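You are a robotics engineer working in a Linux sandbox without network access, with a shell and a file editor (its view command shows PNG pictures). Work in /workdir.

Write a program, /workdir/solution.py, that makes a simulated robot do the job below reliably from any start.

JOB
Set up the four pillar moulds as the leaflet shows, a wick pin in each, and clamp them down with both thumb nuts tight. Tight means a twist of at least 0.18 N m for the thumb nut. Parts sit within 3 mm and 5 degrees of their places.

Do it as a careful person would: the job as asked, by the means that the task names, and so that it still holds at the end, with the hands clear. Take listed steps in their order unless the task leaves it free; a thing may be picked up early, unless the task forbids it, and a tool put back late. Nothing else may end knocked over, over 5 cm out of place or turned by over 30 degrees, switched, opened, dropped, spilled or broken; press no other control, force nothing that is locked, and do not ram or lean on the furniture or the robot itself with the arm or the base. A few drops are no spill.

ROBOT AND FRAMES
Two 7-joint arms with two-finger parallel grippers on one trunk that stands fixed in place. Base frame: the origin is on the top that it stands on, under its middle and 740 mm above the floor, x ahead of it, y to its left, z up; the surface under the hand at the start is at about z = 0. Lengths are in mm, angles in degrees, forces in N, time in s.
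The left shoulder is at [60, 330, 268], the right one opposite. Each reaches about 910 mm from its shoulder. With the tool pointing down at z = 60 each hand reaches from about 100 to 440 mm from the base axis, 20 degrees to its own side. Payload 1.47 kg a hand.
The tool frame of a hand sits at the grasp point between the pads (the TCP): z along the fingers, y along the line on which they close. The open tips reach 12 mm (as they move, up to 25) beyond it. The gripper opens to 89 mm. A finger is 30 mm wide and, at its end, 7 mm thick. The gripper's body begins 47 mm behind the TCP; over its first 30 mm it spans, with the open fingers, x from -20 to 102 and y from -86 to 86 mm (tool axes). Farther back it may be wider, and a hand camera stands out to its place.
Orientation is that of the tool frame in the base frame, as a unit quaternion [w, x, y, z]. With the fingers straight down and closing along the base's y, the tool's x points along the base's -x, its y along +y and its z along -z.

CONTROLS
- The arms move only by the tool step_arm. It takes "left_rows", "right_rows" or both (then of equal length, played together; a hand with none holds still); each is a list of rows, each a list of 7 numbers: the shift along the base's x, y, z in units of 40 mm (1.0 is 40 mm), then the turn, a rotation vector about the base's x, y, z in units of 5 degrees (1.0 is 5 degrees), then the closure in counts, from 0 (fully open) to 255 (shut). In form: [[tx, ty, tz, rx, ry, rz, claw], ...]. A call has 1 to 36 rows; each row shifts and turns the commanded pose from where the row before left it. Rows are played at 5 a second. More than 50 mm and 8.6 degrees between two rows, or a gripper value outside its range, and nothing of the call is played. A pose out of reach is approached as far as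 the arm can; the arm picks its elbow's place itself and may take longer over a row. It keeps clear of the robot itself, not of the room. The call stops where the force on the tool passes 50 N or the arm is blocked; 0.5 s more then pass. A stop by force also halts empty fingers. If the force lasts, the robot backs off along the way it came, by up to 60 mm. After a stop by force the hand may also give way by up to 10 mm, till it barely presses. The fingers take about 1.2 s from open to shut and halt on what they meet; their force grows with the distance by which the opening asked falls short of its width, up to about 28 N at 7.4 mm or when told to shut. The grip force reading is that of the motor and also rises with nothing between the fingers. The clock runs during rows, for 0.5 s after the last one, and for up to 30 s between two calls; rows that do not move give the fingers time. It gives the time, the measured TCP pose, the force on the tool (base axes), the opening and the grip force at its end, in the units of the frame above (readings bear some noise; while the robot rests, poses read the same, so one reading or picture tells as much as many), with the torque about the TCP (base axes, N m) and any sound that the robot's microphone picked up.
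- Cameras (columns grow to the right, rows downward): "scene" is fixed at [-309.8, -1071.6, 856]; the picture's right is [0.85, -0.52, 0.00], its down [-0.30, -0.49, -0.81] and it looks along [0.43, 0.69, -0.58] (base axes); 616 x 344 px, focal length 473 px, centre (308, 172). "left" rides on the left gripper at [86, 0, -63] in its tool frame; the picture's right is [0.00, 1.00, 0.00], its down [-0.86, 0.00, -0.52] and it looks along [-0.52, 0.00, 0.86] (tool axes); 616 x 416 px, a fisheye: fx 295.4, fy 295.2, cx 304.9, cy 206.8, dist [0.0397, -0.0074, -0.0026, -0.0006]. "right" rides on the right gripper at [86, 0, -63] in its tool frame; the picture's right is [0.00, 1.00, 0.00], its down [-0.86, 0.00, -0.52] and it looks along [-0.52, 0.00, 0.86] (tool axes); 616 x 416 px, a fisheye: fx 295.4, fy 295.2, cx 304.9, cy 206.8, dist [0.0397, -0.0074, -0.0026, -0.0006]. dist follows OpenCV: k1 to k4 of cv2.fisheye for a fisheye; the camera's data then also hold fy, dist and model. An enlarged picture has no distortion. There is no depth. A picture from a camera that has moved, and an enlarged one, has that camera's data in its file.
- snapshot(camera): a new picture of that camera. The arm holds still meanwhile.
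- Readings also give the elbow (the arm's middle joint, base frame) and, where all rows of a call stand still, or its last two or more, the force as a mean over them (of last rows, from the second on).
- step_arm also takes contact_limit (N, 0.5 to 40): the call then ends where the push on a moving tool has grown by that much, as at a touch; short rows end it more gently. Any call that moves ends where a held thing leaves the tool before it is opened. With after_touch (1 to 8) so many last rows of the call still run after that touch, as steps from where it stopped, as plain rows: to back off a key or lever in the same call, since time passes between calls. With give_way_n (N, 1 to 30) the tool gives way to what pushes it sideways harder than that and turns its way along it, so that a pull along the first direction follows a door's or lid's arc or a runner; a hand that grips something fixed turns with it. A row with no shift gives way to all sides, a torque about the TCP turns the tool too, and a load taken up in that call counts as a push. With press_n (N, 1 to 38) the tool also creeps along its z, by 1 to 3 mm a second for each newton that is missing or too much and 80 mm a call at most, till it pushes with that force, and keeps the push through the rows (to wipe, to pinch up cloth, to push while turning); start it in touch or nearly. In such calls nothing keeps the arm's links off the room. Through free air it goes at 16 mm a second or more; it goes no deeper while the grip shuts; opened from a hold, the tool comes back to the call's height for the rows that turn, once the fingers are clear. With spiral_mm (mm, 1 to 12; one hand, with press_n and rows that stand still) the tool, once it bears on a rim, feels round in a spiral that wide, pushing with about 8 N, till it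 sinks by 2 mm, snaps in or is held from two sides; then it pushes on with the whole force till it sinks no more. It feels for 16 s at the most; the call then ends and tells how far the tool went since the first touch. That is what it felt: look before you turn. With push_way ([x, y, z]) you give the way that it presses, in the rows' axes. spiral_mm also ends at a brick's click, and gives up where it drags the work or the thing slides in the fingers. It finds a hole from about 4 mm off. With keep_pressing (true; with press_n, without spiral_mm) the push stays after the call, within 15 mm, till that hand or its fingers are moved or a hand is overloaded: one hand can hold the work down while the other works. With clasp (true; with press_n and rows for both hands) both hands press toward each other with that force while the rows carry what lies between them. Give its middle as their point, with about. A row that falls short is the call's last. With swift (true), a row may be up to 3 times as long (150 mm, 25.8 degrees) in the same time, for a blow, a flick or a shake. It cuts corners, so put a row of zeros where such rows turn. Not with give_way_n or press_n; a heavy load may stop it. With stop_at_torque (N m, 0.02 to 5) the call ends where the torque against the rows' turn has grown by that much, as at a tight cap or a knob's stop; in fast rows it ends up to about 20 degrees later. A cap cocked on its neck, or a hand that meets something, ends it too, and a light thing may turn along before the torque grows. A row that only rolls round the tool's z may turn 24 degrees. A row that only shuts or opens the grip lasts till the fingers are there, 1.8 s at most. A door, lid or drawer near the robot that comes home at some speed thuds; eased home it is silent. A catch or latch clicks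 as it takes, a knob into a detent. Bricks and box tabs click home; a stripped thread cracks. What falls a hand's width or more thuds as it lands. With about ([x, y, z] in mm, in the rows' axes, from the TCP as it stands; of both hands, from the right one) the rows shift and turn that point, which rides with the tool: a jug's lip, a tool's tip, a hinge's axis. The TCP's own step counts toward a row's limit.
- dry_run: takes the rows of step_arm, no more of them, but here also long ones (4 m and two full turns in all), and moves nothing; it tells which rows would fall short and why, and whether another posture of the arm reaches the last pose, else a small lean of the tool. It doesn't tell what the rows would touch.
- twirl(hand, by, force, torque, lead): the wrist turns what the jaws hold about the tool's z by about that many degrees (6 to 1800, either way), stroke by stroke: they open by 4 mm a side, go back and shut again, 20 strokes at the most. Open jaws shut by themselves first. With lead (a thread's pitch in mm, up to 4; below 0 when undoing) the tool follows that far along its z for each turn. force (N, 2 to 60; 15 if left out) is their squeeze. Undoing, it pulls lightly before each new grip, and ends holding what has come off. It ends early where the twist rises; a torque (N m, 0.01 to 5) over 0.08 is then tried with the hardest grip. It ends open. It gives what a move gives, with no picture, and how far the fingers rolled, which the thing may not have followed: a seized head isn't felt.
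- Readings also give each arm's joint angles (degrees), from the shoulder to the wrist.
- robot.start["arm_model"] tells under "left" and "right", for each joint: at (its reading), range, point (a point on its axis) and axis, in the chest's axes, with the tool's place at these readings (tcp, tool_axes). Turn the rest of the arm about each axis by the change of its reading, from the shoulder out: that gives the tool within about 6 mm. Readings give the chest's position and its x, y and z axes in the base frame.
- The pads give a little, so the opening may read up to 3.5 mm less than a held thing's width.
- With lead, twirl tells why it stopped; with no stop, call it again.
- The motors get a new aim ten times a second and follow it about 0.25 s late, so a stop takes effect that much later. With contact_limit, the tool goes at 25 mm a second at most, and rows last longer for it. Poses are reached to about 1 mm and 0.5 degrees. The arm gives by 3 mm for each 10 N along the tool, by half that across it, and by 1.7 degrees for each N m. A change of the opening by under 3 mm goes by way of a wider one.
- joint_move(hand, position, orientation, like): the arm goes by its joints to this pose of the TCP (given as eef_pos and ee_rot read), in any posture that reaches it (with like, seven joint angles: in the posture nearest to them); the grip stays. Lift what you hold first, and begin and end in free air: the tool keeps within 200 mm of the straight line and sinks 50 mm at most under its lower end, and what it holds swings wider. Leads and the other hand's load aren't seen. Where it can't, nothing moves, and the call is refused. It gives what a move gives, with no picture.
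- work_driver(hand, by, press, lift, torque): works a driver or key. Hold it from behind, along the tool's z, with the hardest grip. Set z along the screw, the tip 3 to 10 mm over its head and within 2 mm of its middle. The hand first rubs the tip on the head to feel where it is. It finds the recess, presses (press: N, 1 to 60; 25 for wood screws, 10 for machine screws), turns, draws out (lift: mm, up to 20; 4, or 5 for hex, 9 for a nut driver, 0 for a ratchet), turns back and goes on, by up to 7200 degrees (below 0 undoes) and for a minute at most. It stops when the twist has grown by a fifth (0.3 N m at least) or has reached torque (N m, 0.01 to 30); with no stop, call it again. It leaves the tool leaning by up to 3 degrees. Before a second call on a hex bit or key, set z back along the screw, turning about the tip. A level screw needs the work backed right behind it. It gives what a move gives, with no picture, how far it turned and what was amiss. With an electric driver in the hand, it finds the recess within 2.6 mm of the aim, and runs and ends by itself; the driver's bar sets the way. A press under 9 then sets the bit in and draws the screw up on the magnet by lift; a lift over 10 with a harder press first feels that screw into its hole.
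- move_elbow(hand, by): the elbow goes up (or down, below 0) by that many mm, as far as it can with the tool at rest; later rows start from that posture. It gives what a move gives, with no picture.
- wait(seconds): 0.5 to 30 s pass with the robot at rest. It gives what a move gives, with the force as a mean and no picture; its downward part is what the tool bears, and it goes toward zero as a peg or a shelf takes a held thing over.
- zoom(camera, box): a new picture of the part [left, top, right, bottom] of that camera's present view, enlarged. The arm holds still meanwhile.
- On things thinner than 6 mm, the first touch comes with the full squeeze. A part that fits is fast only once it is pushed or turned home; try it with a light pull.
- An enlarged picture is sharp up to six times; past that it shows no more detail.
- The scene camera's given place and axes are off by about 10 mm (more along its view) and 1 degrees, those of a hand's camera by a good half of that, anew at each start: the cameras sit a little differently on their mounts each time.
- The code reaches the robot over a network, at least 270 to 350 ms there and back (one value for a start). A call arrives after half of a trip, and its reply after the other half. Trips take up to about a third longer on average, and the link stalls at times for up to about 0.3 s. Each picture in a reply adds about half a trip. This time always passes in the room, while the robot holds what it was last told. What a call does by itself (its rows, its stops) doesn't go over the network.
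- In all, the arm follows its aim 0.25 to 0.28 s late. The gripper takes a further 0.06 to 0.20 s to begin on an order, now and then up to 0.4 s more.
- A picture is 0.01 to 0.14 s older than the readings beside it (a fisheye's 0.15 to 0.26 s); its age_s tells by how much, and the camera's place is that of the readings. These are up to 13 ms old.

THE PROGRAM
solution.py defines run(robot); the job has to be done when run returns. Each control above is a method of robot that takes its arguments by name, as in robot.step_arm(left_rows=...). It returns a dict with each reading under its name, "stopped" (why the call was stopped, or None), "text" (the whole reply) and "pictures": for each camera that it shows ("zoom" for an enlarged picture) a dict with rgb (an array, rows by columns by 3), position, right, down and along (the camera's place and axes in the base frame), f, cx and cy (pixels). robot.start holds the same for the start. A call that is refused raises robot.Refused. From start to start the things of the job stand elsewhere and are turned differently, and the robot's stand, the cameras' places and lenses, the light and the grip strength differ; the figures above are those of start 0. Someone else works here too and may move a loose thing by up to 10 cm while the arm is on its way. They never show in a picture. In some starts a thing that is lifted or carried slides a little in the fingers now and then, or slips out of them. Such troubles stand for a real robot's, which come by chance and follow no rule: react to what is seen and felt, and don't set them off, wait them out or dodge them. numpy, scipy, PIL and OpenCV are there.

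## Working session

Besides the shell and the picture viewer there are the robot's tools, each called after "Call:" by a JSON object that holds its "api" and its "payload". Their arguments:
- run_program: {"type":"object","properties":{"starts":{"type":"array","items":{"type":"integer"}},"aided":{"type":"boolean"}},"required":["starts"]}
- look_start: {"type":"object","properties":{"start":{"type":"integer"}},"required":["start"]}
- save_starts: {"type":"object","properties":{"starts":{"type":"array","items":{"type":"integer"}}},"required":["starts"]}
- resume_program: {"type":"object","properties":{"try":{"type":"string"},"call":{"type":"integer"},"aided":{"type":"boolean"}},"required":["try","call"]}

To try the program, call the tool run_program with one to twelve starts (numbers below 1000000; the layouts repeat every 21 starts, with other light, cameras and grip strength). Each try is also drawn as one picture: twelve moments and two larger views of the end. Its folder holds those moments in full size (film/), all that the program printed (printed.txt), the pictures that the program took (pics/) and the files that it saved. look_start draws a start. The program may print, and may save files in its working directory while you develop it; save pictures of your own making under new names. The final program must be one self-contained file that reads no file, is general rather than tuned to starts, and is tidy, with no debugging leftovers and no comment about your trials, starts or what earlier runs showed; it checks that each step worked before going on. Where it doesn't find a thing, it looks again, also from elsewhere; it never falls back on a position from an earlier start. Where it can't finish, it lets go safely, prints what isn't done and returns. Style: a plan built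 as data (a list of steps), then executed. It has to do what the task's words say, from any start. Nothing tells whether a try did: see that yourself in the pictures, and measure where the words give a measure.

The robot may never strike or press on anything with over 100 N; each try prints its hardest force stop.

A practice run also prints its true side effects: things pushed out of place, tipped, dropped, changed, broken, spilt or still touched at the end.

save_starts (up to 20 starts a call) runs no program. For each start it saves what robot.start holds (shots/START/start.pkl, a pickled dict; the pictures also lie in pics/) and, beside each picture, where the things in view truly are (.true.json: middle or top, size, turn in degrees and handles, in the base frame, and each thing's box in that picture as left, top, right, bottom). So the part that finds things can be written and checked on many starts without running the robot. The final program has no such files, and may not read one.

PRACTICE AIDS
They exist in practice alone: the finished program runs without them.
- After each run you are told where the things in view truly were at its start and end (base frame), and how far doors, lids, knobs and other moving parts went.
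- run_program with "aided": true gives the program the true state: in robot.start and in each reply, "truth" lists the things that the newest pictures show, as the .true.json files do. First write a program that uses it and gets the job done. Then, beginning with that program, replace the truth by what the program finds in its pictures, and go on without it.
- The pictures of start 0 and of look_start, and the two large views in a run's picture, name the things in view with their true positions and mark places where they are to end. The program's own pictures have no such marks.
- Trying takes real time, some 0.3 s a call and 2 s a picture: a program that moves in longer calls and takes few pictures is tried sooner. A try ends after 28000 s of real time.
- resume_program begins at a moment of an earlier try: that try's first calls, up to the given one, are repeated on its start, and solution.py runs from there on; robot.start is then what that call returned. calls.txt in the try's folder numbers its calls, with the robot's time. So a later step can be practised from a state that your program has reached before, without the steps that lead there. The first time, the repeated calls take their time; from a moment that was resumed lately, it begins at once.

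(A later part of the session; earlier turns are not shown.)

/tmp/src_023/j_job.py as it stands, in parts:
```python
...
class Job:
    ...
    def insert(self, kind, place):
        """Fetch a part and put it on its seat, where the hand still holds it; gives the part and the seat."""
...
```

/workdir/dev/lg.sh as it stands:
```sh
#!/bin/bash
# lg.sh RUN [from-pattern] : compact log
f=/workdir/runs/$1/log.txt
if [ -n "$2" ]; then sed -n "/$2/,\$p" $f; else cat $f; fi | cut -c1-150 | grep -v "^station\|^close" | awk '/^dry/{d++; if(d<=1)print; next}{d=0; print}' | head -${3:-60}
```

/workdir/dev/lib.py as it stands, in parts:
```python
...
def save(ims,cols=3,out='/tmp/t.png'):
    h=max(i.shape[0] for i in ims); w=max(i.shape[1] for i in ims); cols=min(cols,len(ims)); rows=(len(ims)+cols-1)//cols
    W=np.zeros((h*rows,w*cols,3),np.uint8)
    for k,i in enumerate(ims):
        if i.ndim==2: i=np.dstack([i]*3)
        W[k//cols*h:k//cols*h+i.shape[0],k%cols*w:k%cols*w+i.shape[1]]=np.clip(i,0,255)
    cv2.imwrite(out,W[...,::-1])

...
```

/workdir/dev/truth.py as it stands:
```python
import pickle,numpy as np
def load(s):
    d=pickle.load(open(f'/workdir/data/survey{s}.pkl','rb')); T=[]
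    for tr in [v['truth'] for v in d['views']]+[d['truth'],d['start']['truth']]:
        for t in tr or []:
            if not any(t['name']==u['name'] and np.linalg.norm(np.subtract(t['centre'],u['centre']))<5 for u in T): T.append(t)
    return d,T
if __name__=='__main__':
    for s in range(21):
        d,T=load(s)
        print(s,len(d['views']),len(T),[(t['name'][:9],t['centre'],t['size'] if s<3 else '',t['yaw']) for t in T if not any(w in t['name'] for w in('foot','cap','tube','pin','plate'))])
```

```bash
cd /workdir; for s in 28 31 36 62; do echo "--- $s"; grep -E "^(STEP|INJECT|RESULT|TROUBLE|again|==|study|short|stopped)" runs/023_start$s/log.txt | awk '!(/^study/ && prev==$2 $3 $4 $5){print} {prev=$2 $3 $4 $5}' | cut -c1-110; done
```

```text
--- 28
STEP drop pin green call 85 t=181
== pin right 0.48 -150.0 0.0 198.3 [ -0.   4.  24. 130.  -2.  47.  -5.] 
INJECT pin [ 461.51 -109.26  153.2 ] 4 12 0.1 
TROUBLE dropped on purpose 
again ['pin'] 
study pin [ 502.99 -138.51   12.61] 163.85 95.17 0.9 1.0 [030]
STEP regain pin [ 502.99 -138.51   12.61] 95.17 call 137 t=324
TROUBLE the pin is out of the fingers' reach 
again ['pin'] 
study pin [ 502.92 -138.51   12.57] 163.85 95.08 0.88 1.0 [037]
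STEP regain pin [ 502.92 -138.51   12.57] 95.08 call 172 t=405
TROUBLE the pin is out of the fingers' reach 
again ['pin'] 
study pin [ 502.95 -138.16   12.9 ] 163.85 95.51 0.84 1.0 [044]
STEP regain pin [ 502.95 -138.16   12.9 ] 95.51 call 209 t=488
TROUBLE the pin is out of the fingers' reach 
again ['pin'] 
study pin [ 502.67 -138.5    12.46] 163.85 95.55 0.89 1.0 [051]
STEP regain pin [ 502.67 -138.5    12.46] 95.55 call 246 t=571
TROUBLE the pin is out of the fingers' reach 
again ['pin'] 
study pin [ 502.84 -138.49   12.67] 163.84 95.28 0.87 1.0 [058]
STEP regain pin [ 502.84 -138.49   12.67] 95.28 call 277 t=638
TROUBLE the pin is out of the fingers' reach 
again ['pin'] 
study pin [ 502.54 -138.59   12.11] 163.82 94.94 0.87 1.0 [065]
STEP regain pin [ 502.54 -138.59   12.11] 94.94 call 317 t=731
TROUBLE the pin is out of the fingers' reach 
RESULT fail pin too many call 317 t=731
STEP drop tube yellow call 317 t=731
== yellow tube left 12.67 -170.0 10.0 752.3 [-19. -51.  20. 169.  16.  72.  -4.] 
INJECT yellow tube [354.38 182.6  153.31] 10 12 0.2 
TROUBLE dropped on purpose 
again ['yellow tube'] 
study yellow tube [392.44  47.81  36.55] -77.6 90.66 0.9 1.0 [073]
STEP regain yellow tube [392.44  47.81  36.55] 90.66 call 365 t=852
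== yellow tube left 62.62 -257.65 40.66 872.2 [ -12.  -21.   34.  159.   79.   45. -119.] 
study yellow tube [ 509.93 -358.91   -0.2 ] -30.01 0.52 0.87 1.0 [079]
RESULT ok yellow tube 1 
STEP drop cap blue call 404 t=938
== blue cap right 1.38 -150.0 0.0 946.9 [-34. -40.  65. 149.  42.  59. -30.] 
INJECT blue cap [364.4 -78.8 151.9] 6 11 0.0 
TROUBLE dropped on purpose 
again ['blue cap'] 
study blue cap [302.11 -55.58   0.82] 0.01 2.37 0.85 1.0 [088]
STEP regain blue cap [302.11 -55.58   0.82] 2.37 call 458 t=1049
study blue cap [302.7  -55.65   0.25] -0.04 1.28 0.91 1.0 [091]
RESULT ok blue cap 1 
STEP drop pin blue call 473 t=1083
== pin right 0.91 80.0 0.0 1101.0 [-42. -13.  68. 139.  16.  47. 114.] 
INJECT pin [390.13 -21.95 152.  ] 8 10 0.1 
TROUBLE dropped on purpose 
again ['pin'] 
study pin [394.61 -33.68  -8.25] 17.01 2.26 0.57 0.49 [099]
STEP regain pin [394.61 -33.68  -8.25] 2.26 call 518 t=1189
TROUBLE the pin is out of the fingers' reach 
again ['pin'] 
study pin [394.61 -33.14  -9.02] 16.99 3.25 0.55 0.43 [106]
study pin [ 502.64 -138.29   11.21] 163.81 95.07 0.84 1.0 [109]
STEP regain pin [ 502.64 -138.29   11.21] 95.07 call 561 t=1307
TROUBLE the pin is out of the fingers' reach 
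again ['pin'] 
study pin [ 502.68 -138.86   11.88] 163.83 95.36 0.8 1.0 [116]
STEP regain pin [ 502.68 -138.86   11.88] 95.36 call 598 t=1388
TROUBLE the pin is out of the fingers' reach 
again ['pin'] 
study pin [ 502.7  -138.41   11.85] 163.8 94.85 0.87 1.0 [123]
STEP regain pin [ 502.7  -138.41   11.85] 94.85 call 633 t=1473
TROUBLE the pin is out of the fingers' reach 
again ['pin'] 
study pin [ 503.   -138.43   12.16] 163.81 95.03 0.91 1.0 [130]
STEP regain pin [ 503.   -138.43   12.16] 95.03 call 670 t=1554
TROUBLE the pin is out of the fingers' reach 
again ['pin'] 
study pin [ 503.03 -138.5    12.55] 163.8 94.93 0.85 1.0 [137]
STEP regain pin [ 503.03 -138.5    12.55] 94.93 call 705 t=1633
TROUBLE the pin is out of the fingers' reach 
RESULT fail pin too many call 705 t=1633
STEP drop nut green call 705 t=1633
== nut left 19.49 -100.0 20.0 1655.3 [-62. -40. -15. 164.  -6.  75.  11.] 
== nut left 1.13 -130.0 0.0 1691.9 [ 36.  29.  24.  95. -13.  59. 114.] 
INJECT nut [ 387.66 -112.72  150.02] 4 8 0.0 
TROUBLE dropped on purpose 
again ['nut'] 
study nut [ 424.66 -132.97   -1.41] -0.01 1.14 0.73 1.0 [149]
STEP regain nut [ 424.66 -132.97   -1.41] 1.14 call 772 t=1768
study nut [ 424.6  -133.27   -1.5 ] -0.01 1.17 0.73 1.0 [152]
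RESULT ok nut 1 
STEP drop foot blue call 785 t=1803
== blue foot left 13.96 -150.0 10.0 1837.7 [-44. -43.  21. 170.  20.  43. -11.] 
INJECT blue foot [413.21 120.36 152.41] 17 21 0.0 
TROUBLE dropped on purpose 
again ['blue foot'] 
study blue foot [374.25  16.01  20.91] 179.88 168.68 0.86 0.59 [161]
STEP regain blue foot [374.25  16.01  20.91] 168.68 call 840 t=1935
TROUBLE the blue foot is out of the fingers' reach 
again ['blue foot'] 
study blue foot [373.85  15.89  20.36] 179.93 171.11 0.81 0.59 [168]
STEP regain blue foot [373.85  15.89  20.36] 171.11 call 874 t=2016
TROUBLE the blue foot is out of the fingers' reach 
again ['blue foot'] 
study blue foot [374.19  15.87  20.62] 179.92 169.37 0.86 0.59 [175]
STEP regain blue foot [374.19  15.87  20.62] 169.37 call 910 t=2105
TROUBLE the blue foot is out of the fingers' reach 
again ['blue foot'] 
study blue foot [374.05  16.18  20.62] 179.95 170.23 0.85 0.59 [182]
STEP regain blue foot [374.05  16.18  20.62] 170.23 call 949 t=2200
TROUBLE the blue foot is out of the fingers' reach 
again ['blue foot'] 
study blue foot [374.19  15.99  20.41] 179.94 169.72 0.87 0.59 [189]
STEP regain blue foot [374.19  15.99  20.41] 169.72 call 985 t=2285
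TROUBLE the blue foot is out of the fingers' reach 
again ['blue foot'] 
study blue foot [374.2   16.3   20.21] 179.92 168.87 0.85 0.57 [196]
STEP regain blue foot [374.2   16.3   20.21] 168.87 call 1021 t=2376
TROUBLE the blue foot is out of the fingers' reach 
RESULT fail blue foot too many call 1021 t=2376
--- 31
STEP drop tube blue call 82 t=182
== blue tube right 0.45 -60.0 0.0 192.1 [ 35.  12.  29. 121.  -7.  49. -52.] 
INJECT blue tube [319.82  47.39 152.5 ] 5 11 0.1 
TROUBLE dropped on purpose 
again ['blue tube'] 
study blue tube [ 169.93 -185.22   14.17] 133.29 89.88 0.83 1.0 [031]
STEP regain blue tube [ 169.93 -185.22   14.17] 89.88 call 129 t=288
== blue tube right 50.23 -46.84 50.12 296.5 [  29.  -37.  -26.  171.   27.   74. -136.] 
TROUBLE the red cap is not where it was 
again ['red cap'] 
study red cap [  77.33 -177.14    0.08] -0.0 0.44 0.95 1.0 [040]
STEP regain blue tube [ 169.96 -185.73   14.17] 89.88 call 162 t=361
== blue tube right 45.34 -46.84 50.12 370.7 [  24.  -36.  -21.  171.   30.   76. -139.] 
study blue tube [209.43 -59.58   0.38] 59.36 0.43 0.93 1.0 [046]
RESULT ok blue tube 2 
STEP drop pin yellow call 197 t=431
== pin right 0.63 -190.0 0.0 446.6 [ -5.   1.  25. 133.  -1.  46.  31.] 
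INJECT pin [ 460.73 -140.86  151.7 ] 4 12 0.2 
TROUBLE dropped on purpose 
again ['pin'] 
study pin [ 484.79 -200.05   12.3 ] 126.15 94.97 0.83 1.0 [054]
STEP regain pin [ 484.79 -200.05   12.3 ] 94.97 call 244 t=564
TROUBLE the pin is out of the fingers' reach 
again ['pin'] 
study pin [ 484.36 -199.88   11.78] 126.16 95.07 0.86 1.0 [061]
STEP regain pin [ 484.36 -199.88   11.78] 95.07 call 271 t=616
TROUBLE the pin is out of the fingers' reach 
again ['pin'] 
study pin [ 484.38 -200.06   11.75] 126.17 95.27 0.88 1.0 [068]
STEP regain pin [ 484.38 -200.06   11.75] 95.27 call 298 t=668
TROUBLE the pin is out of the fingers' reach 
again ['pin'] 
study pin [ 484.46 -199.99   11.9 ] 126.18 95.35 0.87 1.0 [075]
STEP regain pin [ 484.46 -199.99   11.9 ] 95.35 call 325 t=721
TROUBLE the pin is out of the fingers' reach 
again ['pin'] 
study pin [ 484.17 -200.04   11.39] 126.15 95.04 0.87 1.0 [082]
STEP regain pin [ 484.17 -200.04   11.39] 95.04 call 352 t=773
TROUBLE the pin is out of the fingers' reach 
again ['pin'] 
study pin [ 484.17 -199.99   11.9 ] 126.16 95.17 0.86 1.0 [089]
STEP regain pin [ 484.17 -199.99   11.9 ] 95.17 call 379 t=825
TROUBLE the pin is out of the fingers' reach 
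RESULT fail pin too many call 379 t=825
STEP drop nut blue call 379 t=825
== nut right 0.26 0.0 0.0 834.9 [  49.  -36.  -11.  165.   -9.   50. -135.] 
INJECT nut [ 369.67 -133.88  151.6 ] 8 8 0.2 
TROUBLE dropped on purpose 
again ['nut'] 
study nut [264.69 -31.43  14.06] 25.79 89.23 0.75 1.0 [098]
STEP regain nut [264.69 -31.43  14.06] 89.23 call 430 t=941
== nut right 62.24 26.23 39.23 959.3 [   8.   28.   43.  107.   -2.   89. -152.] 
study nut [ 358.55 -420.31    0.55] 169.78 2.33 0.67 1.0 [104]
RESULT ok nut 1 
STEP drop cap green call 461 t=1009
== green cap right 17.34 -160.0 20.0 1028.1 [-25. -56.  46. 164.  29.  86. -30.] 
INJECT green cap [ 208.96 -269.69  152.21] 2 13 0.0 
TROUBLE dropped on purpose 
again ['green cap'] 
study green cap [ 214.07 -274.63    0.14] 0.04 0.24 0.91 1.0 [113]
STEP regain green cap [ 214.07 -274.63    0.14] 0.24 call 503 t=1088
study green cap [ 214.29 -274.41    0.44] 0.04 1.22 0.94 1.0 [116]
RESULT ok green cap 1 
STEP drop tube blue call 516 t=1114
== blue tube right 0.07 -230.0 0.0 1125.4 [-13. -67.  68. 152.  60.  80.  63.] 
INJECT blue tube [273.97 -60.59 153.58] 5 9 0.0 
TROUBLE dropped on purpose 
again ['blue tube'] 
study blue tube [370.36 195.68  23.96] -4.53 92.18 0.29 1.0 [124]
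study blue tube [246.47  89.38  14.1 ] -141.8 90.15 0.86 1.0 [127]
STEP regain blue tube [246.47  89.38  14.1 ] 90.15 call 569 t=1239
== blue tube left 63.42 36.91 39.85 1266.3 [  12.  -13.   18.  150.   43.   68. -140.] 
study blue tube [209.85 -62.74   0.18] 110.16 0.38 0.93 1.0 [133]
RESULT ok blue tube 1 
STEP drop bar yellow call 604 t=1322
study bar [452.67  90.54  -0.18] 91.19 0.3 0.96 0.33 [136]
TROUBLE the bar is not where it was 
again ['bar'] 
study bar [452.76  90.47  -0.49] 91.16 0.4 0.98 0.33 [144]
study bar [452.74 122.1   -2.39] 90.96 1.02 0.5 0.33 [148]
study bar [451.12 173.2   -0.98] 91.2 0.38 0.43 0.32 [152]
study bar [453.92  32.07  -0.38] 91.23 0.5 0.44 0.34 [156]
again ['bar'] 
again ['bar'] 
study bar [454.84  45.7    3.67] 91.6 1.84 0.38 0.33 [190]
RESULT fail None the bar is nowhere to be seen call 841 t=1827
--- 36
STEP drop cap blue call 83 t=183
== blue cap right 2.28 90.0 0.0 199.5 [-11. -69.  66. 155.  60.  81. 102.] 
INJECT blue cap [257.31 -40.94 153.2 ] 5 11 0.0 
TROUBLE dropped on purpose 
again ['blue cap'] 
study blue cap [214.61 -69.74  -0.17] 0.0 0.16 0.96 1.0 [031]
STEP regain blue cap [214.61 -69.74  -0.17] 0.16 call 133 t=296
study blue cap [214.67 -69.62  -0.26] -0.01 1.83 0.94 1.0 [034]
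RESULT ok blue cap 1 
STEP drop pin green call 148 t=331
== pin right 0.35 -160.0 0.0 349.3 [-55. -25.  84. 135.  32.  53. -12.] 
INJECT pin [407.42 -45.41 152.  ] 5 10 0.0 
TROUBLE dropped on purpose 
again ['pin'] 
study pin [ 395.07 -107.62   11.1 ] 66.48 95.33 0.92 1.0 [042]
STEP regain pin [ 395.07 -107.62   11.1 ] 95.33 call 199 t=474
== pin right 44.12 -113.51 45.33 484.8 [   4.  -22.   15.  163.   87.   36. -120.] 
study pin [ 390.66 -359.61    1.11] 179.63 0.13 0.91 1.0 [048]
RESULT ok pin 1 
STEP drop tube red call 230 t=534
== red tube left 3.88 -40.0 0.0 551.2 [-51. -49.  34. 168.  29.  60.  97.] 
INJECT red tube [281.42 411.43 152.5 ] 2 12 0.1 
TROUBLE dropped on purpose 
again ['red tube'] 
study red tube [267.03 412.19  23.41] -10.99 90.04 0.8 1.0 [056]
STEP regain red tube [267.03 412.19  23.41] 90.04 call 273 t=641
== red tube left 42.78 -10.86 49.96 648.0 [-99. -50.  88. 138.  18.  92. 128.] 
study red tube [300.36 359.97  -0.39] -0.16 0.31 0.96 1.0 [062]
RESULT ok red tube 1 
STEP drop foot blue call 302 t=696
== blue foot left 10.7 -170.0 10.0 707.5 [-60.  22.  50. 117. -25.  41.  14.] 
INJECT blue foot [565.84 252.98 149.5 ] 9 20 0.2 
TROUBLE dropped on purpose 
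again ['blue foot'] 
study blue foot [343.44 349.3   20.25] -91.73 90.31 0.84 1.0 [071]
STEP regain blue foot [343.44 349.3   20.25] 90.31 call 406 t=821
TROUBLE the blue foot is out of the fingers' reach 
again ['blue foot'] 
study blue foot [343.56 349.23  19.7 ] -91.69 90.41 0.81 1.0 [078]
STEP regain blue foot [343.56 349.23  19.7 ] 90.41 call 432 t=877
TROUBLE the blue foot is out of the fingers' reach 
again ['blue foot'] 
study blue foot [343.54 349.21  19.91] -91.71 90.34 0.8 1.0 [085]
STEP regain blue foot [343.54 349.21  19.91] 90.34 call 463 t=947
TROUBLE the blue foot is out of the fingers' reach 
again ['blue foot'] 
study blue foot [343.93 349.29  20.36] -91.28 90.05 0.83 1.0 [092]
STEP regain blue foot [343.93 349.29  20.36] 90.05 call 489 t=1003
TROUBLE the blue foot is out of the fingers' reach 
again ['blue foot'] 
study blue foot [343.61 349.16  20.37] -91.43 90.59 0.82 1.0 [099]
STEP regain blue foot [343.61 349.16  20.37] 90.59 call 518 t=1068
TROUBLE the blue foot is out of the fingers' reach 
again ['blue foot'] 
study blue foot [343.56 349.4   19.95] -94.7 90.43 0.82 1.0 [106]
STEP regain blue foot [343.56 349.4   19.95] 90.43 call 544 t=1123
TROUBLE the blue foot is out of the fingers' reach 
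RESULT fail blue foot too many call 544 t=1123
STEP drop nut blue call 544 t=1123
== nut left 1.61 -240.0 0.0 1142.2 [ 54. -21.  -5. 155.  -2.  46.  -9.] 
INJECT nut [282.95  81.07 152.3 ] 3 9 0.0 
TROUBLE dropped on purpose 
again ['nut'] 
study nut [143.54  -4.11  14.01] 30.06 90.35 0.86 1.0 [115]
STEP regain nut [143.54  -4.11  14.01] 90.35 call 594 t=1238
TROUBLE the nut is out of the fingers' reach 
again ['nut'] 
study nut [143.58  -3.88  13.66] 30.08 90.21 0.86 1.0 [122]
STEP regain nut [143.58  -3.88  13.66] 90.21 call 629 t=1337
TROUBLE the nut is out of the fingers' reach 
again ['nut'] 
study nut [143.58  -3.91  13.64] 30.12 90.53 0.84 1.0 [129]
STEP regain nut [143.58  -3.91  13.64] 90.53 call 665 t=1437
TROUBLE the nut is out of the fingers' reach 
again ['nut'] 
study nut [143.46  -4.08  13.12] 28.77 90.11 0.85 1.0 [136]
STEP regain nut [143.46  -4.08  13.12] 90.11 call 701 t=1538
TROUBLE the nut is out of the fingers' reach 
again ['nut'] 
study nut [143.54  -3.9   13.72] 29.42 90.16 0.86 1.0 [143]
STEP regain nut [143.54  -3.9   13.72] 90.16 call 736 t=1637
TROUBLE the nut is out of the fingers' reach 
again ['nut'] 
study nut [143.47  -3.95  14.13] 29.76 90.35 0.82 1.0 [150]
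STEP regain nut [143.47  -3.95  14.13] 90.35 call 772 t=1743
TROUBLE the nut is out of the fingers' reach 
RESULT fail nut too many call 772 t=1743
STEP drop pin red call 772 t=1743
== pin right 0.23 -140.0 0.0 1770.2 [-48. -24.  44. 152.  22.  48. -62.] 
INJECT pin [ 392.74 -358.3   152.42] 2 26 0.0 
TROUBLE dropped on purpose 
again ['pin'] 
study pin [ 410.25 -358.85   10.68] 177.26 94.8 0.9 1.0 [158]
STEP regain pin [ 410.25 -358.85   10.68] 94.8 call 813 t=1862
== pin right 40.34 -182.58 44.8 1870.8 [-24.  39.  28.  83. -12. 106.   9.] 
study pin [ 391.66 -358.57    1.1 ] -160.34 0.15 0.91 1.0 [164]
RESULT ok pin 1 
--- 62
STEP drop nut yellow call 82 t=186
== nut right 0.11 -110.0 0.0 199.2 [ 25. -24.  40. 153.  21.  49. -22.] 
INJECT nut [ 326.04 -141.6   153.  ] 8 12 0.0 
TROUBLE dropped on purpose 
again ['nut'] 
study nut [ 306.46 -117.63    0.36] 0.01 1.2 0.72 1.0 [031]
STEP regain nut [ 306.46 -117.63    0.36] 1.2 call 132 t=292
study nut [ 306.59 -117.34    0.54] 0.01 1.31 0.74 1.0 [034]
RESULT ok nut 1 
STEP drop tube blue call 147 t=340
== blue tube right 0.25 -50.0 0.0 357.2 [ 19.  22.  46. 113. -20.  53. -55.] 
INJECT blue tube [367.15   4.44 151.3 ] 7 15 0.1 
TROUBLE dropped on purpose 
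again ['blue tube'] 
study blue tube [23.01 49.39 20.77] 117.17 89.67 0.36 1.0 [042]
study blue tube [461.24 446.28  -0.71] 0.0 0.46 0.13 1.0 [043]
study blue tube [433.12 451.16  20.45] 88.74 87.17 0.23 1.0 [046]
study blue tube [356.83  27.31  31.98] -31.63 91.19 0.37 1.0 [049]
again ['blue tube'] 
study blue tube [461.77 -36.02  29.94] 165.85 89.81 0.92 1.0 [068]
STEP regain blue tube [461.77 -36.02  29.94] 89.81 call 312 t=718
TROUBLE the blue tube is out of the fingers' reach 
again ['blue tube'] 
study blue tube [461.58 -36.03  30.14] -160.09 89.95 0.92 1.0 [075]
STEP regain blue tube [461.58 -36.03  30.14] 89.95 call 348 t=807
TROUBLE the blue tube is out of the fingers' reach 
again ['blue tube'] 
study blue tube [461.84 -35.84  30.07] -178.61 89.91 0.88 1.0 [082]
STEP regain blue tube [461.84 -35.84  30.07] 89.91 call 386 t=895
TROUBLE the blue tube is out of the fingers' reach 
again ['blue tube'] 
study blue tube [461.56 -35.87  29.87] -172.12 89.93 0.9 1.0 [089]
STEP regain blue tube [461.56 -35.87  29.87] 89.93 call 423 t=982
TROUBLE the blue tube is out of the fingers' reach 
again ['blue tube'] 
study blue tube [461.47 -36.02  29.88] 174.97 89.88 0.9 1.0 [096]
STEP regain blue tube [461.47 -36.02  29.88] 89.88 call 461 t=1069
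TROUBLE the blue tube is out of the fingers' reach 
again ['blue tube'] 
study blue tube [461.51 -35.94  30.09] -175.12 89.92 0.92 1.0 [103]
STEP regain blue tube [461.51 -35.94  30.09] 89.92 call 499 t=1156
TROUBLE the blue tube is out of the fingers' reach 
RESULT fail blue tube too many call 499 t=1156
STEP drop pin blue call 499 t=1156
== pin right 0.14 50.0 0.0 1174.0 [-61. -30.  46. 154.  27.  52.  93.] 
INJECT pin [ 388.85 -289.99  151.59] 7 11 0.2 
TROUBLE dropped on purpose 
again ['pin'] 
study pin [ 381.8  -336.12   11.43] 78.19 95.31 0.87 1.0 [111]
STEP regain pin [ 381.8  -336.12   11.43] 95.31 call 540 t=1271
== pin right 43.54 -101.91 45.31 1278.8 [  37.  -26.  -75.  148.   20.   59. -124.] 
study pin [210.51  -0.16   1.67] -109.88 0.22 0.89 1.0 [117]
RESULT ok pin 1 
STEP drop bar blue call 575 t=1341
study bar [482.   -72.63  13.95] 94.05 0.2 0.96 0.33 [120]
TROUBLE the bar is not where it was 
again ['bar'] 
study bar [481.94 -72.79  13.57] 94.08 0.16 1.0 0.33 [128]
study bar [479.22 -32.35  13.68] 94.05 0.2 0.53 0.32 [132]
study bar [ 484.62 -109.34   14.  ] 94.11 0.19 0.5 0.34 [136]
study bar [ 487.26 -145.42   13.73] 94.09 0.18 0.42 0.33 [140]
again ['bar'] 
again ['bar'] 
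study bar [493.45 -14.92  16.52] 93.6 0.74 0.28 0.32 [174]
RESULT fail None the bar is nowhere to be seen call 829 t=1900
STEP drop cap blue call 829 t=1900
== blue cap right 10.63 -130.0 10.0 1912.5 [ -0. -57.  38. 168.  27.  75. -40.] 
INJECT blue cap [ 225.34 -224.64  151.19] 3 9 0.0 
TROUBLE dropped on purpose 
again ['blue cap'] 
study blue cap [ 211.62 -233.53    0.1 ] 1.14 0.58 0.92 1.0 [184]
STEP regain blue cap [ 211.62 -233.53    0.1 ] 0.58 call 869 t=1976
study blue cap [ 211.48 -233.46   -0.31] 1.14 0.47 0.95 1.0 [187]
RESULT ok blue cap 1 
STEP drop tube red call 882 t=2015
== red tube left 3.51 -230.0 0.0 2039.0 [-14.   4.  37. 131.  -3.  46. -25.] 
INJECT red tube [424.89  72.51 152.3 ] 6 9 0.0 
TROUBLE dropped on purpose 
again ['red tube'] 
study red tube [ 326.51 -217.74   34.53] -2.79 93.87 0.47 0.99 [195]
study red tube [376.13  13.58  15.04] -0.0 0.3 0.2 1.0 [198]
study red tube [436.32 147.34  23.16] 126.8 75.54 0.66 1.0 [201]
STEP regain red tube [436.32 147.34  23.16] 75.54 call 954 t=2199
== red tube left 36.78 -233.09 35.54 2215.1 [ 46. -32. -33. 170.  34.  10. -72.] 
study red tube [271.11 149.37  -0.34] 159.9 0.4 0.91 1.0 [208]
RESULT ok red tube 1 
```

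```bash
cd /workdir; dev/lg.sh 023_start64 "STEP set in the tube of the red" 75 | awk '!(/^study/ && prev==$2 $3 $4 $5){print} {prev=$2 $3 $4 $5}' | cut -c1-130; ls runs/023_start64/film
```

```text
STEP set in the tube of the red mould call 284 t=549
park ('left', array([-25.6,   9.4,  73. , 124.1, -11.2,  53.8, -42.2])) 
== red tube left 0.76 90.0 0.0 565.8 [-50.   9.  48. 126.  -9.  49. -86.] 
see red tube [0.88 0.1  0.  ] 0.89 [061]
grip 47.6 27.2 [-0.41 -0.21  1.2 ] [ 0.5 -0.4  0.8] 
stopped stopped in row 8 (left hand): the held thing left the tool; the commanded pose is now the measured one None 
short [503.86 308.93 239.81] [404.73 205.16 238.81] [-50.4  -8.4  50.6 120.8   7.5  64.4 -99.1] [-0.1, -0.2, 268.0] chest axes: [[
TROUBLE the left arm did not get through (stopped in row 8 (left hand): the held thing left the tool; the commanded pose is now th
again ['red tube'] 
likely red tube [518.86 351.8   45.  ] 0.0 0.87 1.0 
likely red tube [ 79.3  236.32  24.03] 90.0 0.41 0.88 
likely red tube [514.3  577.64  25.92] 90.0 0.31 1.0 
likely red tube [398.39 607.64  17.95] 90.0 0.29 1.0 
study red tube [518.64 351.61   0.04] -0.0 0.21 0.96 1.0 [066]
STEP set in the tube of the red mould call 322 t=640
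== red tube left 0.66 90.0 0.0 652.7 [-14.   6.  11. 127.  -2.  47. -91.] 
see red tube [ 0.96 -0.16  0.  ] 0.9 [069]
grip 47.5 27.0 [0.19 0.66 0.04] [ 0.3  0.  -0.2] 
hold [-0.98 -0.6   0.37] [-0.   -0.31 -0.  ] 0.97 0.97 [070]
seat [0.74 0.72 0.  ] 0.98 118 [071]
ready [-0.45  0.89 -0.42] [0.36 0.19 0.01] 
touch [ 0.55 -0.31 -0.32] [-0.6  1.3  1. ] 
check [ 0.24  0.74 -0.65] 0.17 0.98 [072]
STEP set in the tube of the yellow mould call 345 t=680
== yellow tube left 0.9 -20.0 0.0 693.1 [-64. -12.  44. 142.  12.  47. 132.] 
see yellow tube [-0.37 -0.45  0.  ] 0.92 [073]
grip 40.7 27.5 [ 1.02  0.65 -0.22] [ 0.4  0.1 -0.1] 
stopped stopped in row 8 (left hand): the held thing left the tool; the commanded pose is now the measured one None 
short [439.79 411.2  238.1 ] [397.22 131.11 238.1 ] [-59.  -22.2  42.1 131.4  16.   65.9 127.7] ition: [-0.0, -0.1, 268.0] chest a
TROUBLE the left arm did not get through (stopped in row 8 (left hand): the held thing left the tool; the commanded pose is now th
again ['yellow tube'] 
likely yellow tube [437.91 551.93  19.67] 90.0 0.83 1.0 
likely yellow tube [396.01 140.05  31.03] 90.0 0.59 0.91 
likely yellow tube [377.02 -17.66  34.19] 90.0 0.57 0.93 
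likely yellow tube [444.89 549.45  18.74] 90.0 0.52 1.0 
likely yellow tube [428.14 555.28  22.36] 90.0 0.37 1.0 
likely yellow tube [454.88 536.45  24.66] 90.0 0.34 1.0 
likely yellow tube [431.78 611.17  23.46] 90.0 0.33 1.0 
park ('left', array([ 58.5, -28.7, -81.9, 124. , -32.2,  64.2, -96.2])) 
study yellow tube [418.45 511.15  20.47] -115.24 90.16 0.88 1.0 [078]
STEP set in the tube of the yellow mould call 383 t=773
== yellow tube left 43.99 -115.22 49.84 783.3 [-55. -15.  37. 156. -90.  26. 130.] 
see yellow tube [-0.64  0.81  0.  ] 0.9 [081]
see yellow tube [0.18 0.26 0.  ] 0.96 [082]
grip 41.2 27.0 [ 1.09  1.16 -0.34] [0.3 0.8 0.6] 
hold [-0.16 -0.62  0.46] [ 0.   -0.34  0.  ] 0.96 0.96 [083]
== yellow tube left 0.51 -20.0 0.0 819.4 [-24. -19.  14. 151.   6.  48. 145.] 
see yellow tube [ 0.55 -1.34  0.  ] 0.93 [084]
grip 41.1 27.1 [-1.29  0.13  0.05] [-0.3 -0.5 -0.1] 
hold [-0.36 -0.71  0.33] [0.   0.01 0.  ] 0.91 0.91 [085]
seat [ 0.5  -0.57  0.  ] 0.93 142 [086]
ready [ 0.49  0.23 -0.78] [-0.02 -0.03 -0.18] 
touch [-0.51 -0.67 -0.38] [-0.1  0.4  0.8] 
check [-0.17 -0.42 -0.64] 0.59 0.93 [087]
STEP set in the tube of the green mould call 423 t=847
== green tube left 29.91 90.0 20.0 856.9 [ 72. -60.  15. 172.   9.  88. -14.] 
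see green tube [ 0.43 -0.39  0.  ] 0.85 [088]
grip 35.9 28.2 [-1.1   0.51 -0.17] [ 0.6  0.  -0.4] 
hold [-1.1  -0.6   0.83] [-0.  -0.1 -0. ] 1.0 1.0 [089]
seat [ 0.   -0.14  0.  ] 0.85 146 [090]
ready [ 0.77  0.43 -0.31] [0.07 0.19 0.01] 
touch [-0.73 -0.07 -0.11] [ 0.3 -0.6  1. ] 
check [-0.41 -1.18 -0.39] 0.35 0.96 [091]
STEP set in the tube of the blue mould call 446 t=886
== blue tube left 1.32 90.0 0.0 891.3 [ 48. -47.  -9. 169.  -8.  58. -44.] 
see blue tube [ 0.67 -0.48  0.  ] 0.93 [092]
grip 29.2 27.9 [1.63 1.63 0.77] [0.4 0.4 0.7] 
hold [-0.88 -0.71  0.19] [-0.    0.13 -0.  ] 0.99 0.99 [093]
seat [0.89 0.24 0.  ] 0.93 131 [094]
ready [ 0.12 -0.68  0.  ] [ 0.17 -0.18 -0.01] 
touch [ 0.52  0.22 -0.3 ] [-0.3 -0.4  1.1] 
00_0s.png
01_35s.png
02_85s.png
03_167s.png
04_238s.png
05_340s.png
06_536s.png
07_749s.png
08_925s.png
09_1086s.png
10_1345s.png
11_1525s.png
```

View /workdir/runs/023_start64/film.png

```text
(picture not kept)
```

```bash
cd /workdir; for f in $(grep -l "held thing left" runs/0*/log.txt); do echo "--- $f"; grep -n -B8 -A14 "^stopped.*held thing left" $f | grep -E "^[0-9]+.(==|stopped|short|study|see)" | awk '!(/study/ && prev==$2 $3 $4 $5){print} {prev=$2 $3 $4 $5}' | cut -c1-100; done
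```

```text
--- runs/018_start1/log.txt
58-== yellow foot left 19.09 -180.0 20.0 235.1 
59-see yellow foot [0.62 1.2  0.  ] 1.0 [030]
60-see yellow foot [-0.42  0.11  0.  ] 0.99 [031]
62:stopped stopped in row 11 (left hand): the held thing left the tool; the commanded pose is now th
71-== yellow foot left 18.77 -180.0 20.0 290.4 
72-see yellow foot [0.87 0.97 0.  ] 1.0 [036]
73-see yellow foot [-0.12 -0.2   0.  ] 0.58 [037]
--- runs/020_start29/log.txt
87-== blue foot left 23.1 10.0 0.0 344.6 
88-see blue foot [-0.52 -0.51  0.  ] 0.93 [043]
89-see blue foot [-0.32  0.21  0.  ] 0.97 [044]
91:stopped stopped in row 21 (left hand): the held thing left the tool; the commanded pose is now th
92-short [344.71 327.2  182.4 ] [328.92 360.61 141.9 ] [ 29.8 -39.1 -27.4 155.1 -19.4  62.2 -52.5]  
101-== blue foot left 33.92 80.0 10.0 412.3 
102-see blue foot [ 0.37 -0.61  0.  ] 1.0 [049]
103-see blue foot [0.43 0.03 0.  ] 1.0 [050]
--- runs/022_start39/log.txt
93-== blue foot left 18.56 -230.0 10.0 366.9 [ -33.  -41.  -39.  162.  -18.   58. -103.] 
94-see blue foot [0.44 0.29 0.  ] 1.0 [046]
95-see blue foot [ 0.09 -0.22  0.  ] 0.97 [047]
97:stopped stopped in row 21 (left hand): the held thing left the tool; the commanded pose is now th
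98-short [427.34 363.91 184.34] [388.25 -10.99  79.64] [ -0.5 -19.8  -8.8 145.6   7.4  49.7 -67.4] ,
107-== blue foot left 16.43 -160.0 10.0 421.0 [ -6. -26. -16. 161. -12.  35.   8.] 
108-see blue foot [-0.3   0.55  0.  ] 1.0 [052]
109-see blue foot [0.12 0.26 0.  ] 0.97 [053]
--- runs/022_start43/log.txt
104-== pin left 0.83 -130.0 0.0 448.2 [ 15.  46.  46.  78. -33.  70. 114.] 
105-see pin [-0.33  0.47  0.  ] 0.86 [049]
107:stopped stopped in row 7 (left hand): the held thing left the tool; the commanded pose is now th
108-short [500.15 -98.76 230.51] [398.18 130.84 140.71] [ 11.3  36.9  48.4  77.1 -27.5  77.4 110. ] 
118-== pin right 0.35 -90.0 0.0 519.0 [ 10.  -4.  26. 138.   2.  45. -56.] 
119-see pin [-0.32 -0.54  0.  ] 0.9 [054]
--- runs/022_start48/log.txt
165-== red cap left 0.26 -10.0 0.0 696.5 [  45.   56.   29.   53.  -24.   76. -122.] 
166-see red cap [ 0.72 -1.    0.  ] 1.0 [077]
167-see red cap [-0.47 -0.25  0.  ] 0.94 [078]
169:stopped stopped in row 8 (left hand): the held thing left the tool; the commanded pose is now th
170-short [ 441.54 -224.29  173.72] [398.81 291.75 168.83] [  39.9   48.9   29.3   58.8  -22.3   77.
--- runs/023_start23/log.txt
141-== red tube left 3.57 -40.0 0.0 626.9 [-63.  -8.  60. 137.  10.  47. 130.] 
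142-see red tube [-0.51  0.74  0.  ] 0.84 [064]
144:stopped stopped in row 15 (left hand): the held thing left the tool; the commanded pose is now t
145-short [311.9  186.73 236.04] [252.03 168.27 235.54] [-24.2 -52.7  42.  146.   32.2  79.6 108. ] 
158-study red tube [394.41 270.96  22.88] 74.49 89.99 0.83 1.0 [069]
--- runs/023_start64/log.txt
133-== red tube left 0.76 90.0 0.0 565.8 [-50.   9.  48. 126.  -9.  49. -86.] 
134-see red tube [0.88 0.1  0.  ] 0.89 [061]
136:stopped stopped in row 8 (left hand): the held thing left the tool; the commanded pose is now th
137-short [503.86 308.93 239.81] [404.73 205.16 238.81] [-50.4  -8.4  50.6 120.8   7.5  64.4 -99.1] 
148-study red tube [518.64 351.61   0.04] -0.0 0.21 0.96 1.0 [066]
161-== yellow tube left 0.9 -20.0 0.0 693.1 [-64. -12.  44. 142.  12.  47. 132.] 
162-see yellow tube [-0.37 -0.45  0.  ] 0.92 [073]
164:stopped stopped in row 8 (left hand): the held thing left the tool; the commanded pose is now th
165-short [439.79 411.2  238.1 ] [397.22 131.11 238.1 ] [-59.  -22.2  42.1 131.4  16.   65.9 127.7] 
--- runs/023_start67/log.txt
59-== yellow foot left 16.05 -180.0 10.0 250.5 [-22. -56.  29. 170.  23.  74. -15.] 
60-see yellow foot [0.76 0.35 0.  ] 1.0 [030]
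61-see yellow foot [-0.07  0.07  0.  ] 0.66 [031]
63:stopped stopped in row 12 (left hand): the held thing left the tool; the commanded pose is now th
64-short [310.38 190.88 185.13] [320.03  88.56 184.13] [ -6.4 -30.2  33.  146.5  14.3  70.2 -21. ]  
71-study yellow foot [319.7  182.96  26.2 ] 143.97 89.19 0.3 0.62 [036]
201-== pin right 0.57 80.0 0.0 992.0 [-33. -69.  56. 160.  52.  81.  83.] 
202-see pin [-0.08 -1.85  0.  ] 0.89 [098]
204:stopped stopped in row 12 (right hand): the held thing left the tool; the commanded pose is now 
205-short [313.99 -84.34 230.93] [314.11 -38.46 231.23] [-30.4 -51.4  58.  135.   41.5  81.3  91.9] 
213-study pin [313.38 -84.4   -0.76] 15.42 0.1 0.63 0.42 [103]
217-== pin right 0.05 -70.0 0.0 1085.7 [ 30. -14.  14. 149.   5.  46. -70.] 
218-see pin [ 4.23 -8.12  0.  ] 0.57 [106]
```

```bash
cd /workdir; cat dev/ov.py; python3 - <<'E'
import sys; sys.path.insert(0,'/workdir/dev')
from lib import *
ims=[]
for run,n in (("023_start28",30),("023_start28",99),("023_start28",161),("023_start31",54),("023_start36",71),("023_start36",115),("023_start62",68),("023_start62",201)):
    im=cv2.imread(f'/workdir/runs/{run}/o{n:03d}.jpg')[...,::-1]; ims.append(cv2.resize(im,(420,420)))
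save(ims,4)
E
```

```text
import sys,cv2,numpy as np
# ov.py RUN cols n1 n2 ...
r=sys.argv[1]; cols=int(sys.argv[2]); ims=[cv2.imread(f'/workdir/runs/{r}/o{int(n):03d}.jpg') for n in sys.argv[3:]]
sc=1 if len(ims)<=4 else .75
ims=[cv2.resize(i,None,fx=sc,fy=sc,interpolation=cv2.INTER_AREA) for i in ims if i is not None]
h=max(i.shape[0] for i in ims); w=max(i.shape[1] for i in ims); rows=(len(ims)+cols-1)//cols
W=np.zeros((h*rows,w*cols,3),np.uint8)
for k,i in enumerate(ims): W[k//cols*h:k//cols*h+i.shape[0],k%cols*w:k%cols*w+i.shape[1]]=i
cv2.imwrite('/tmp/t.png',W)
```

View /tmp/t.png

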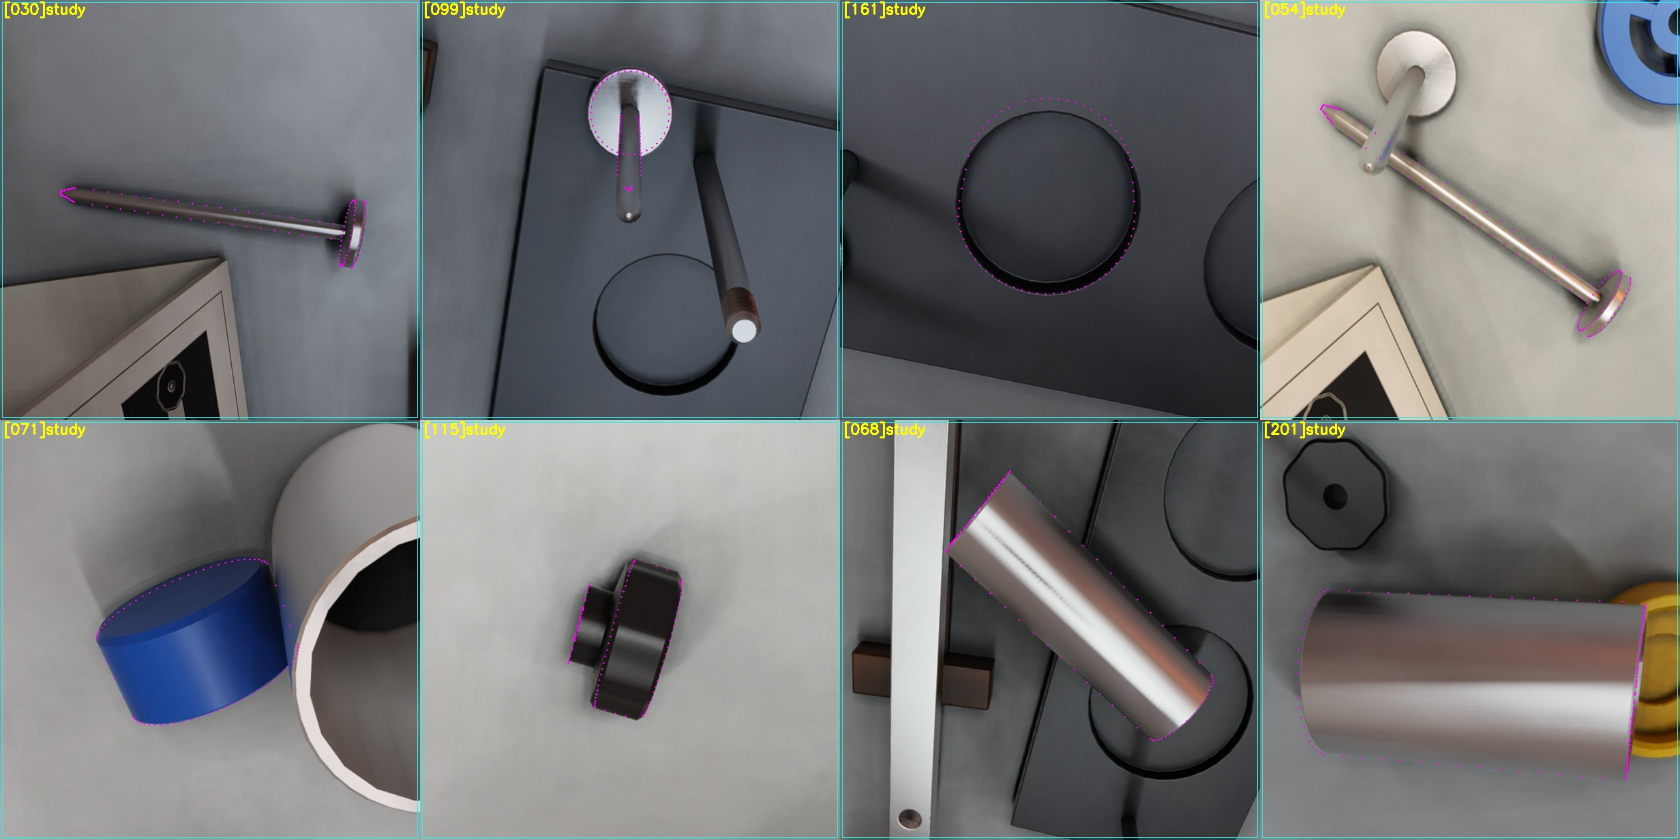

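```bash
cd /workdir; for s in 67 51 69; do echo "--- $s"; grep -B3 -A1 -E "^spiral" runs/023_start$s/log.txt | grep -E "^(touch|press|spiral|seat)" | cut -c1-170 | head -24; done; echo; grep -c "^spiral" runs/023_start*/log.txt
```

```text
--- 67
touch [ 0.95 -0.32  4.47] [-0.8  0.4  1. ] 
press 3.37 [-3.7  3.6  7.2] 
spiral -1.21 [-1.7  0.7  9.3] None 
touch [-0.23 -0.01  7.76] [ 0.  -0.4 -0.2] 
press 7.35 [-2.9  2.   6.6] 
spiral -0.85 [-0.5 -0.1  0.7] stopped in row 2 (left hand): it sank and bears again, or is held from two sides; the commanded pose is now the measured one 
--- 51
touch [-0.64 -0.74  4.02] [ 0.1 -0.3 -0.1] 
press 2.31 [ 0.6 -0.4 -0.5] 
spiral -0.26 [ 7.2 -3.4  6. ] None 
touch [ 0.01 -0.18  4.8 ] [ 0.3 -0.1  0.1] 
press 4.61 [-3.  -1.5  6.8] 
spiral -0.63 [-0.6  0.   1.1] stopped in row 2 (right hand): it sank and bears again, or is held from two sides; the commanded pose is now the measured one 
touch [ 0.13 -0.26  6.92] [-0.6  0.9 -0.4] 
press 6.62 [-2.2  0.   6.5] 
spiral -2.47 [-0.7  0.8  0. ] stopped in row 2 (left hand): it sank and bears again, or is held from two sides; the commanded pose is now the measured one 
--- 69
touch [ 0.02 -0.24  9.57] [0.3 1.1 0. ] 
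press 9.16 [-0.9  2.3  8.3] 
spiral 3.27 [-0.6 -0.3  0.8] stopped in row 2 (left hand): it sank and bears again, or is held from two sides; the commanded pose is now the measured one 
seat [-0.91  0.05  0.  ] 0.99 90 [068]
touch [ 0.19 -0.96 12.  ] [-0.5  0.3  0.6] 
press 12.0 [-0.7  1.8  7. ] 
spiral 10.59 [2.  1.7 7.4] None 
seat [ 0.08 -0.63  0.  ] 0.98 91 [070]
touch [ 0.67 -1.8  17.21] [-0.1 -0.6  1.2] 
press 17.1 [0.3 2.  6.3] 
spiral 15.6 [1.9 2.2 8.5] None 
touch [-2.03  0.66  9.29] [-0.6  0.7 -0.2] 
press 8.99 [-0.4  0.4  6. ] 
spiral -2.06 [-0.2  0.5  1.1] stopped in row 2 (left hand): it sank and bears again, or is held from two sides; the commanded pose is now the measured one 
touch [-1.36  0.58  8.89] [ 0.7 -0.8 -0.1] 
press 7.49 [-1.  -1.1  7. ] 
spiral -4.4 [-0.3 -0.7  0.4] stopped in row 2 (left hand): it sank and bears again, or is held from two sides; the commanded pose is now the measured one 
touch [ 1.01 -0.3   8.55] [-0.8 -0.8  0. ] 
press 8.09 [-0.9 -2.7  6. ] 
spiral -0.44 [-0.1 -0.6  1. ] stopped in row 2 (left hand): it sank and bears again, or is held from two sides; the commanded pose is now the measured one 

runs/023_start23/log.txt:1
runs/023_start28/log.txt:0
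runs/023_start31/log.txt:0
runs/023_start36/log.txt:0
runs/023_start45/log.txt:1
runs/023_start51/log.txt:3
runs/023_start56/log.txt:0
runs/023_start59/log.txt:0
runs/023_start62/log.txt:0
runs/023_start64/log.txt:1
runs/023_start67/log.txt:2
runs/023_start69/log.txt:6
```

```bash
cd /workdir; dev/lg.sh 023_start51 "STEP set in the foot of the blue" 42 | cut -c1-220; echo ------; dev/lg.sh 023_start45 "INJECT" 14;  echo -----; grep found runs/023_start56/log.txt | cut -c1-80
```

```text
STEP set in the foot of the blue mould call 197 t=407
park ('left', array([-17.3,  13.3,  67.6, 135.2, -22.3,  51.2,  -9. ])) 
== blue foot left 32.32 -210.0 30.0 423.8 [-14. -58.  44. 165.  23.  95. -31.] 
see blue foot [-0.03  0.31  0.  ] 0.87 [049]
see blue foot [ 1.48 -0.6   0.  ] 0.87 [050]
grip 39.4 25.9 [-0.8   1.47 -1.58] [0.4 0.1 1.2] 
dry 14 left hand would fall short: row 1 (row 1: the arm would meet the robot's body; short by 139.0 mm and 0.0 degrees; another posture of the arm re
TROUBLE there is no place to put the blue foot down 
dry 14 left hand would fall short: row 1 (row 1: the arm would meet the robot's body; short by 140.0 mm and 0.0 degrees; another posture of the arm re
TROUBLE there is no place to put the blue foot down 
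hold [-1.2  -0.49  1.46] [ 0.   -0.27 -0.  ] 0.92 0.92 [051]
STEP set in the foot of the blue mould call 527 t=619
== blue foot left 18.47 -250.0 10.0 637.9 [ 39.  50.  41.  71. -34.  61.  11.] 
see blue foot [0.58 1.08 0.  ] 1.0 [052]
see blue foot [ 0.59 -0.42  0.  ] 0.97 [053]
grip 39.4 26.9 [-0.09 -1.46  0.13] [-0.5  0.8  1.7] 
hold [ 0.07 -0.57 -0.63] [-0.   -0.51  0.  ] 0.7 0.7 [054]
seat [ 0.   -0.32  0.  ] 1.0 27 [055]
ready [ 1.06 -0.24  0.62] [-0.04  0.09  0.51] 
touch [-0.64 -0.74  4.02] [ 0.1 -0.3 -0.1] 
press 2.31 [ 0.6 -0.4 -0.5] 
spiral -0.26 [ 7.2 -3.4  6. ] None 
check [-0.84  0.95 -0.2 ] 1.55 0.29 [056]
check [-0.66 -0.17 -0.93] 1.73 0.33 [057]
check [-1.96 -1.01 -1.51] 0.68 0.25 [058]
TROUBLE the blue foot is not where it was 
again ['blue foot'] 
park ('right', array([-23.3, -23.9,  70.9, 131.6,  26.7,  59.6, 100.5])) 
study blue foot [305.71 -11.52   9.96] 165.1 1.71 0.97 1.0 [063]
study blue foot [305.71 -11.52   9.96] 165.1 1.71 0.97 1.0 [064]
study blue foot [305.71 -11.52   9.96] 165.1 1.71 0.97 1.0 [065]
STEP set in the foot of the blue mould call 591 t=763
== blue foot right 12.62 -130.0 10.0 775.4 [  2.   4.  50. 129.  -3.  59.   4.] 
see blue foot [0.54 0.92 0.  ] 0.9 [066]
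see blue foot [0.69 0.02 0.  ] 0.79 [067]
grip 39.1 26.2 [-0.88 -1.09 -0.95] [ 0.1 -0.4  0.1] 
hold [ 0.87 -0.08 -0.51] [-0.  -4.2 -0. ] 0.47 0.53 [068]
== blue foot right 16.79 60.0 10.0 815.8 [-46. -51.  61. 153.  37.  69. 104.] 
see blue foot [-3.45 -2.28  0.  ] 1.0 [069]
see blue foot [-0.11  0.06  0.  ] 1.0 [070]
grip 38.7 26.0 [-0.84  0.1  -0.05] [-0.2 -0.2  0.4] 
hold [-0.18  0.1  -0.17] [ 0.    0.67 -0.  ] 0.76 0.77 [071]
------
INJECT pin [474.53 -14.37 149.41] 7 15 0.1 
TROUBLE dropped on purpose 
again ['pin'] 
likely pin [695.04 262.86   5.71] 96.0 0.64 1.0 
likely pin [415.46 -61.26  19.89] 96.0 0.62 1.0 
likely pin [413.11 -62.09  15.8 ] 96.0 0.61 1.0 
likely pin [410.55 -60.97  22.03] 96.0 0.61 1.0 
likely pin [410.54 -60.92  22.06] 96.0 0.61 1.0 
likely pin [709.73 266.37   7.09] 96.0 0.53 1.0 
likely pin [415.49 -60.13  20.69] 96.0 0.5 1.0 
likely pin [415.28 -59.4   22.06] 96.0 0.5 1.0 
likely pin [376.81 -69.01  24.45] 96.0 0.49 1.0 
likely pin [376.57 -68.46  23.96] 96.0 0.47 1.0 
likely pin [ 117.21 -345.87   50.  ] 0.0 0.46 1.0 
-----
found red foot [516.69 527.26   0.  ] 0.0 1.0 
found blue foot [184.79 519.08   0.  ] 0.0 1.0 
found red cap [ 387.44 -301.06    0.  ] 0.0 1.0 
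found green cap [ 502.21 -236.06    0.  ] 0.0 1.0 
found blue cap [146.13 -91.57   0.  ] 0.0 1.0 
found green foot [302.87 568.43   0.  ] 0.0 0.98 
found yellow cap [198.13 170.51   0.  ] 0.0 0.86 
found plate [326.64 174.29   0.  ] 0.0 0.95 
found yellow tube [206.75 289.05   0.  ] 0.0 0.94 
found blue tube [122.17  96.38   0.  ] 0.0 0.93 
found red tube [281.8  457.47   0.  ] 0.0 0.92 
found green tube [139.01 456.     0.  ] 0.0 0.91 
found bar [436.39 224.43  13.71] 0.09 0.88 
found pin [ 406.69 -113.44    0.  ] 0.0 0.85 
found pin [ 413.78 -180.83    0.  ] 0.0 0.85 
found pin [441.48 -30.06   0.  ] 0.0 0.83 
found pin [ 276.55 -104.72    0.  ] 0.0 0.82 
found nut [357.9  446.01   0.  ] 0.0 0.93 
found nut [232.22  33.64   0.  ] 0.0 0.92 
```

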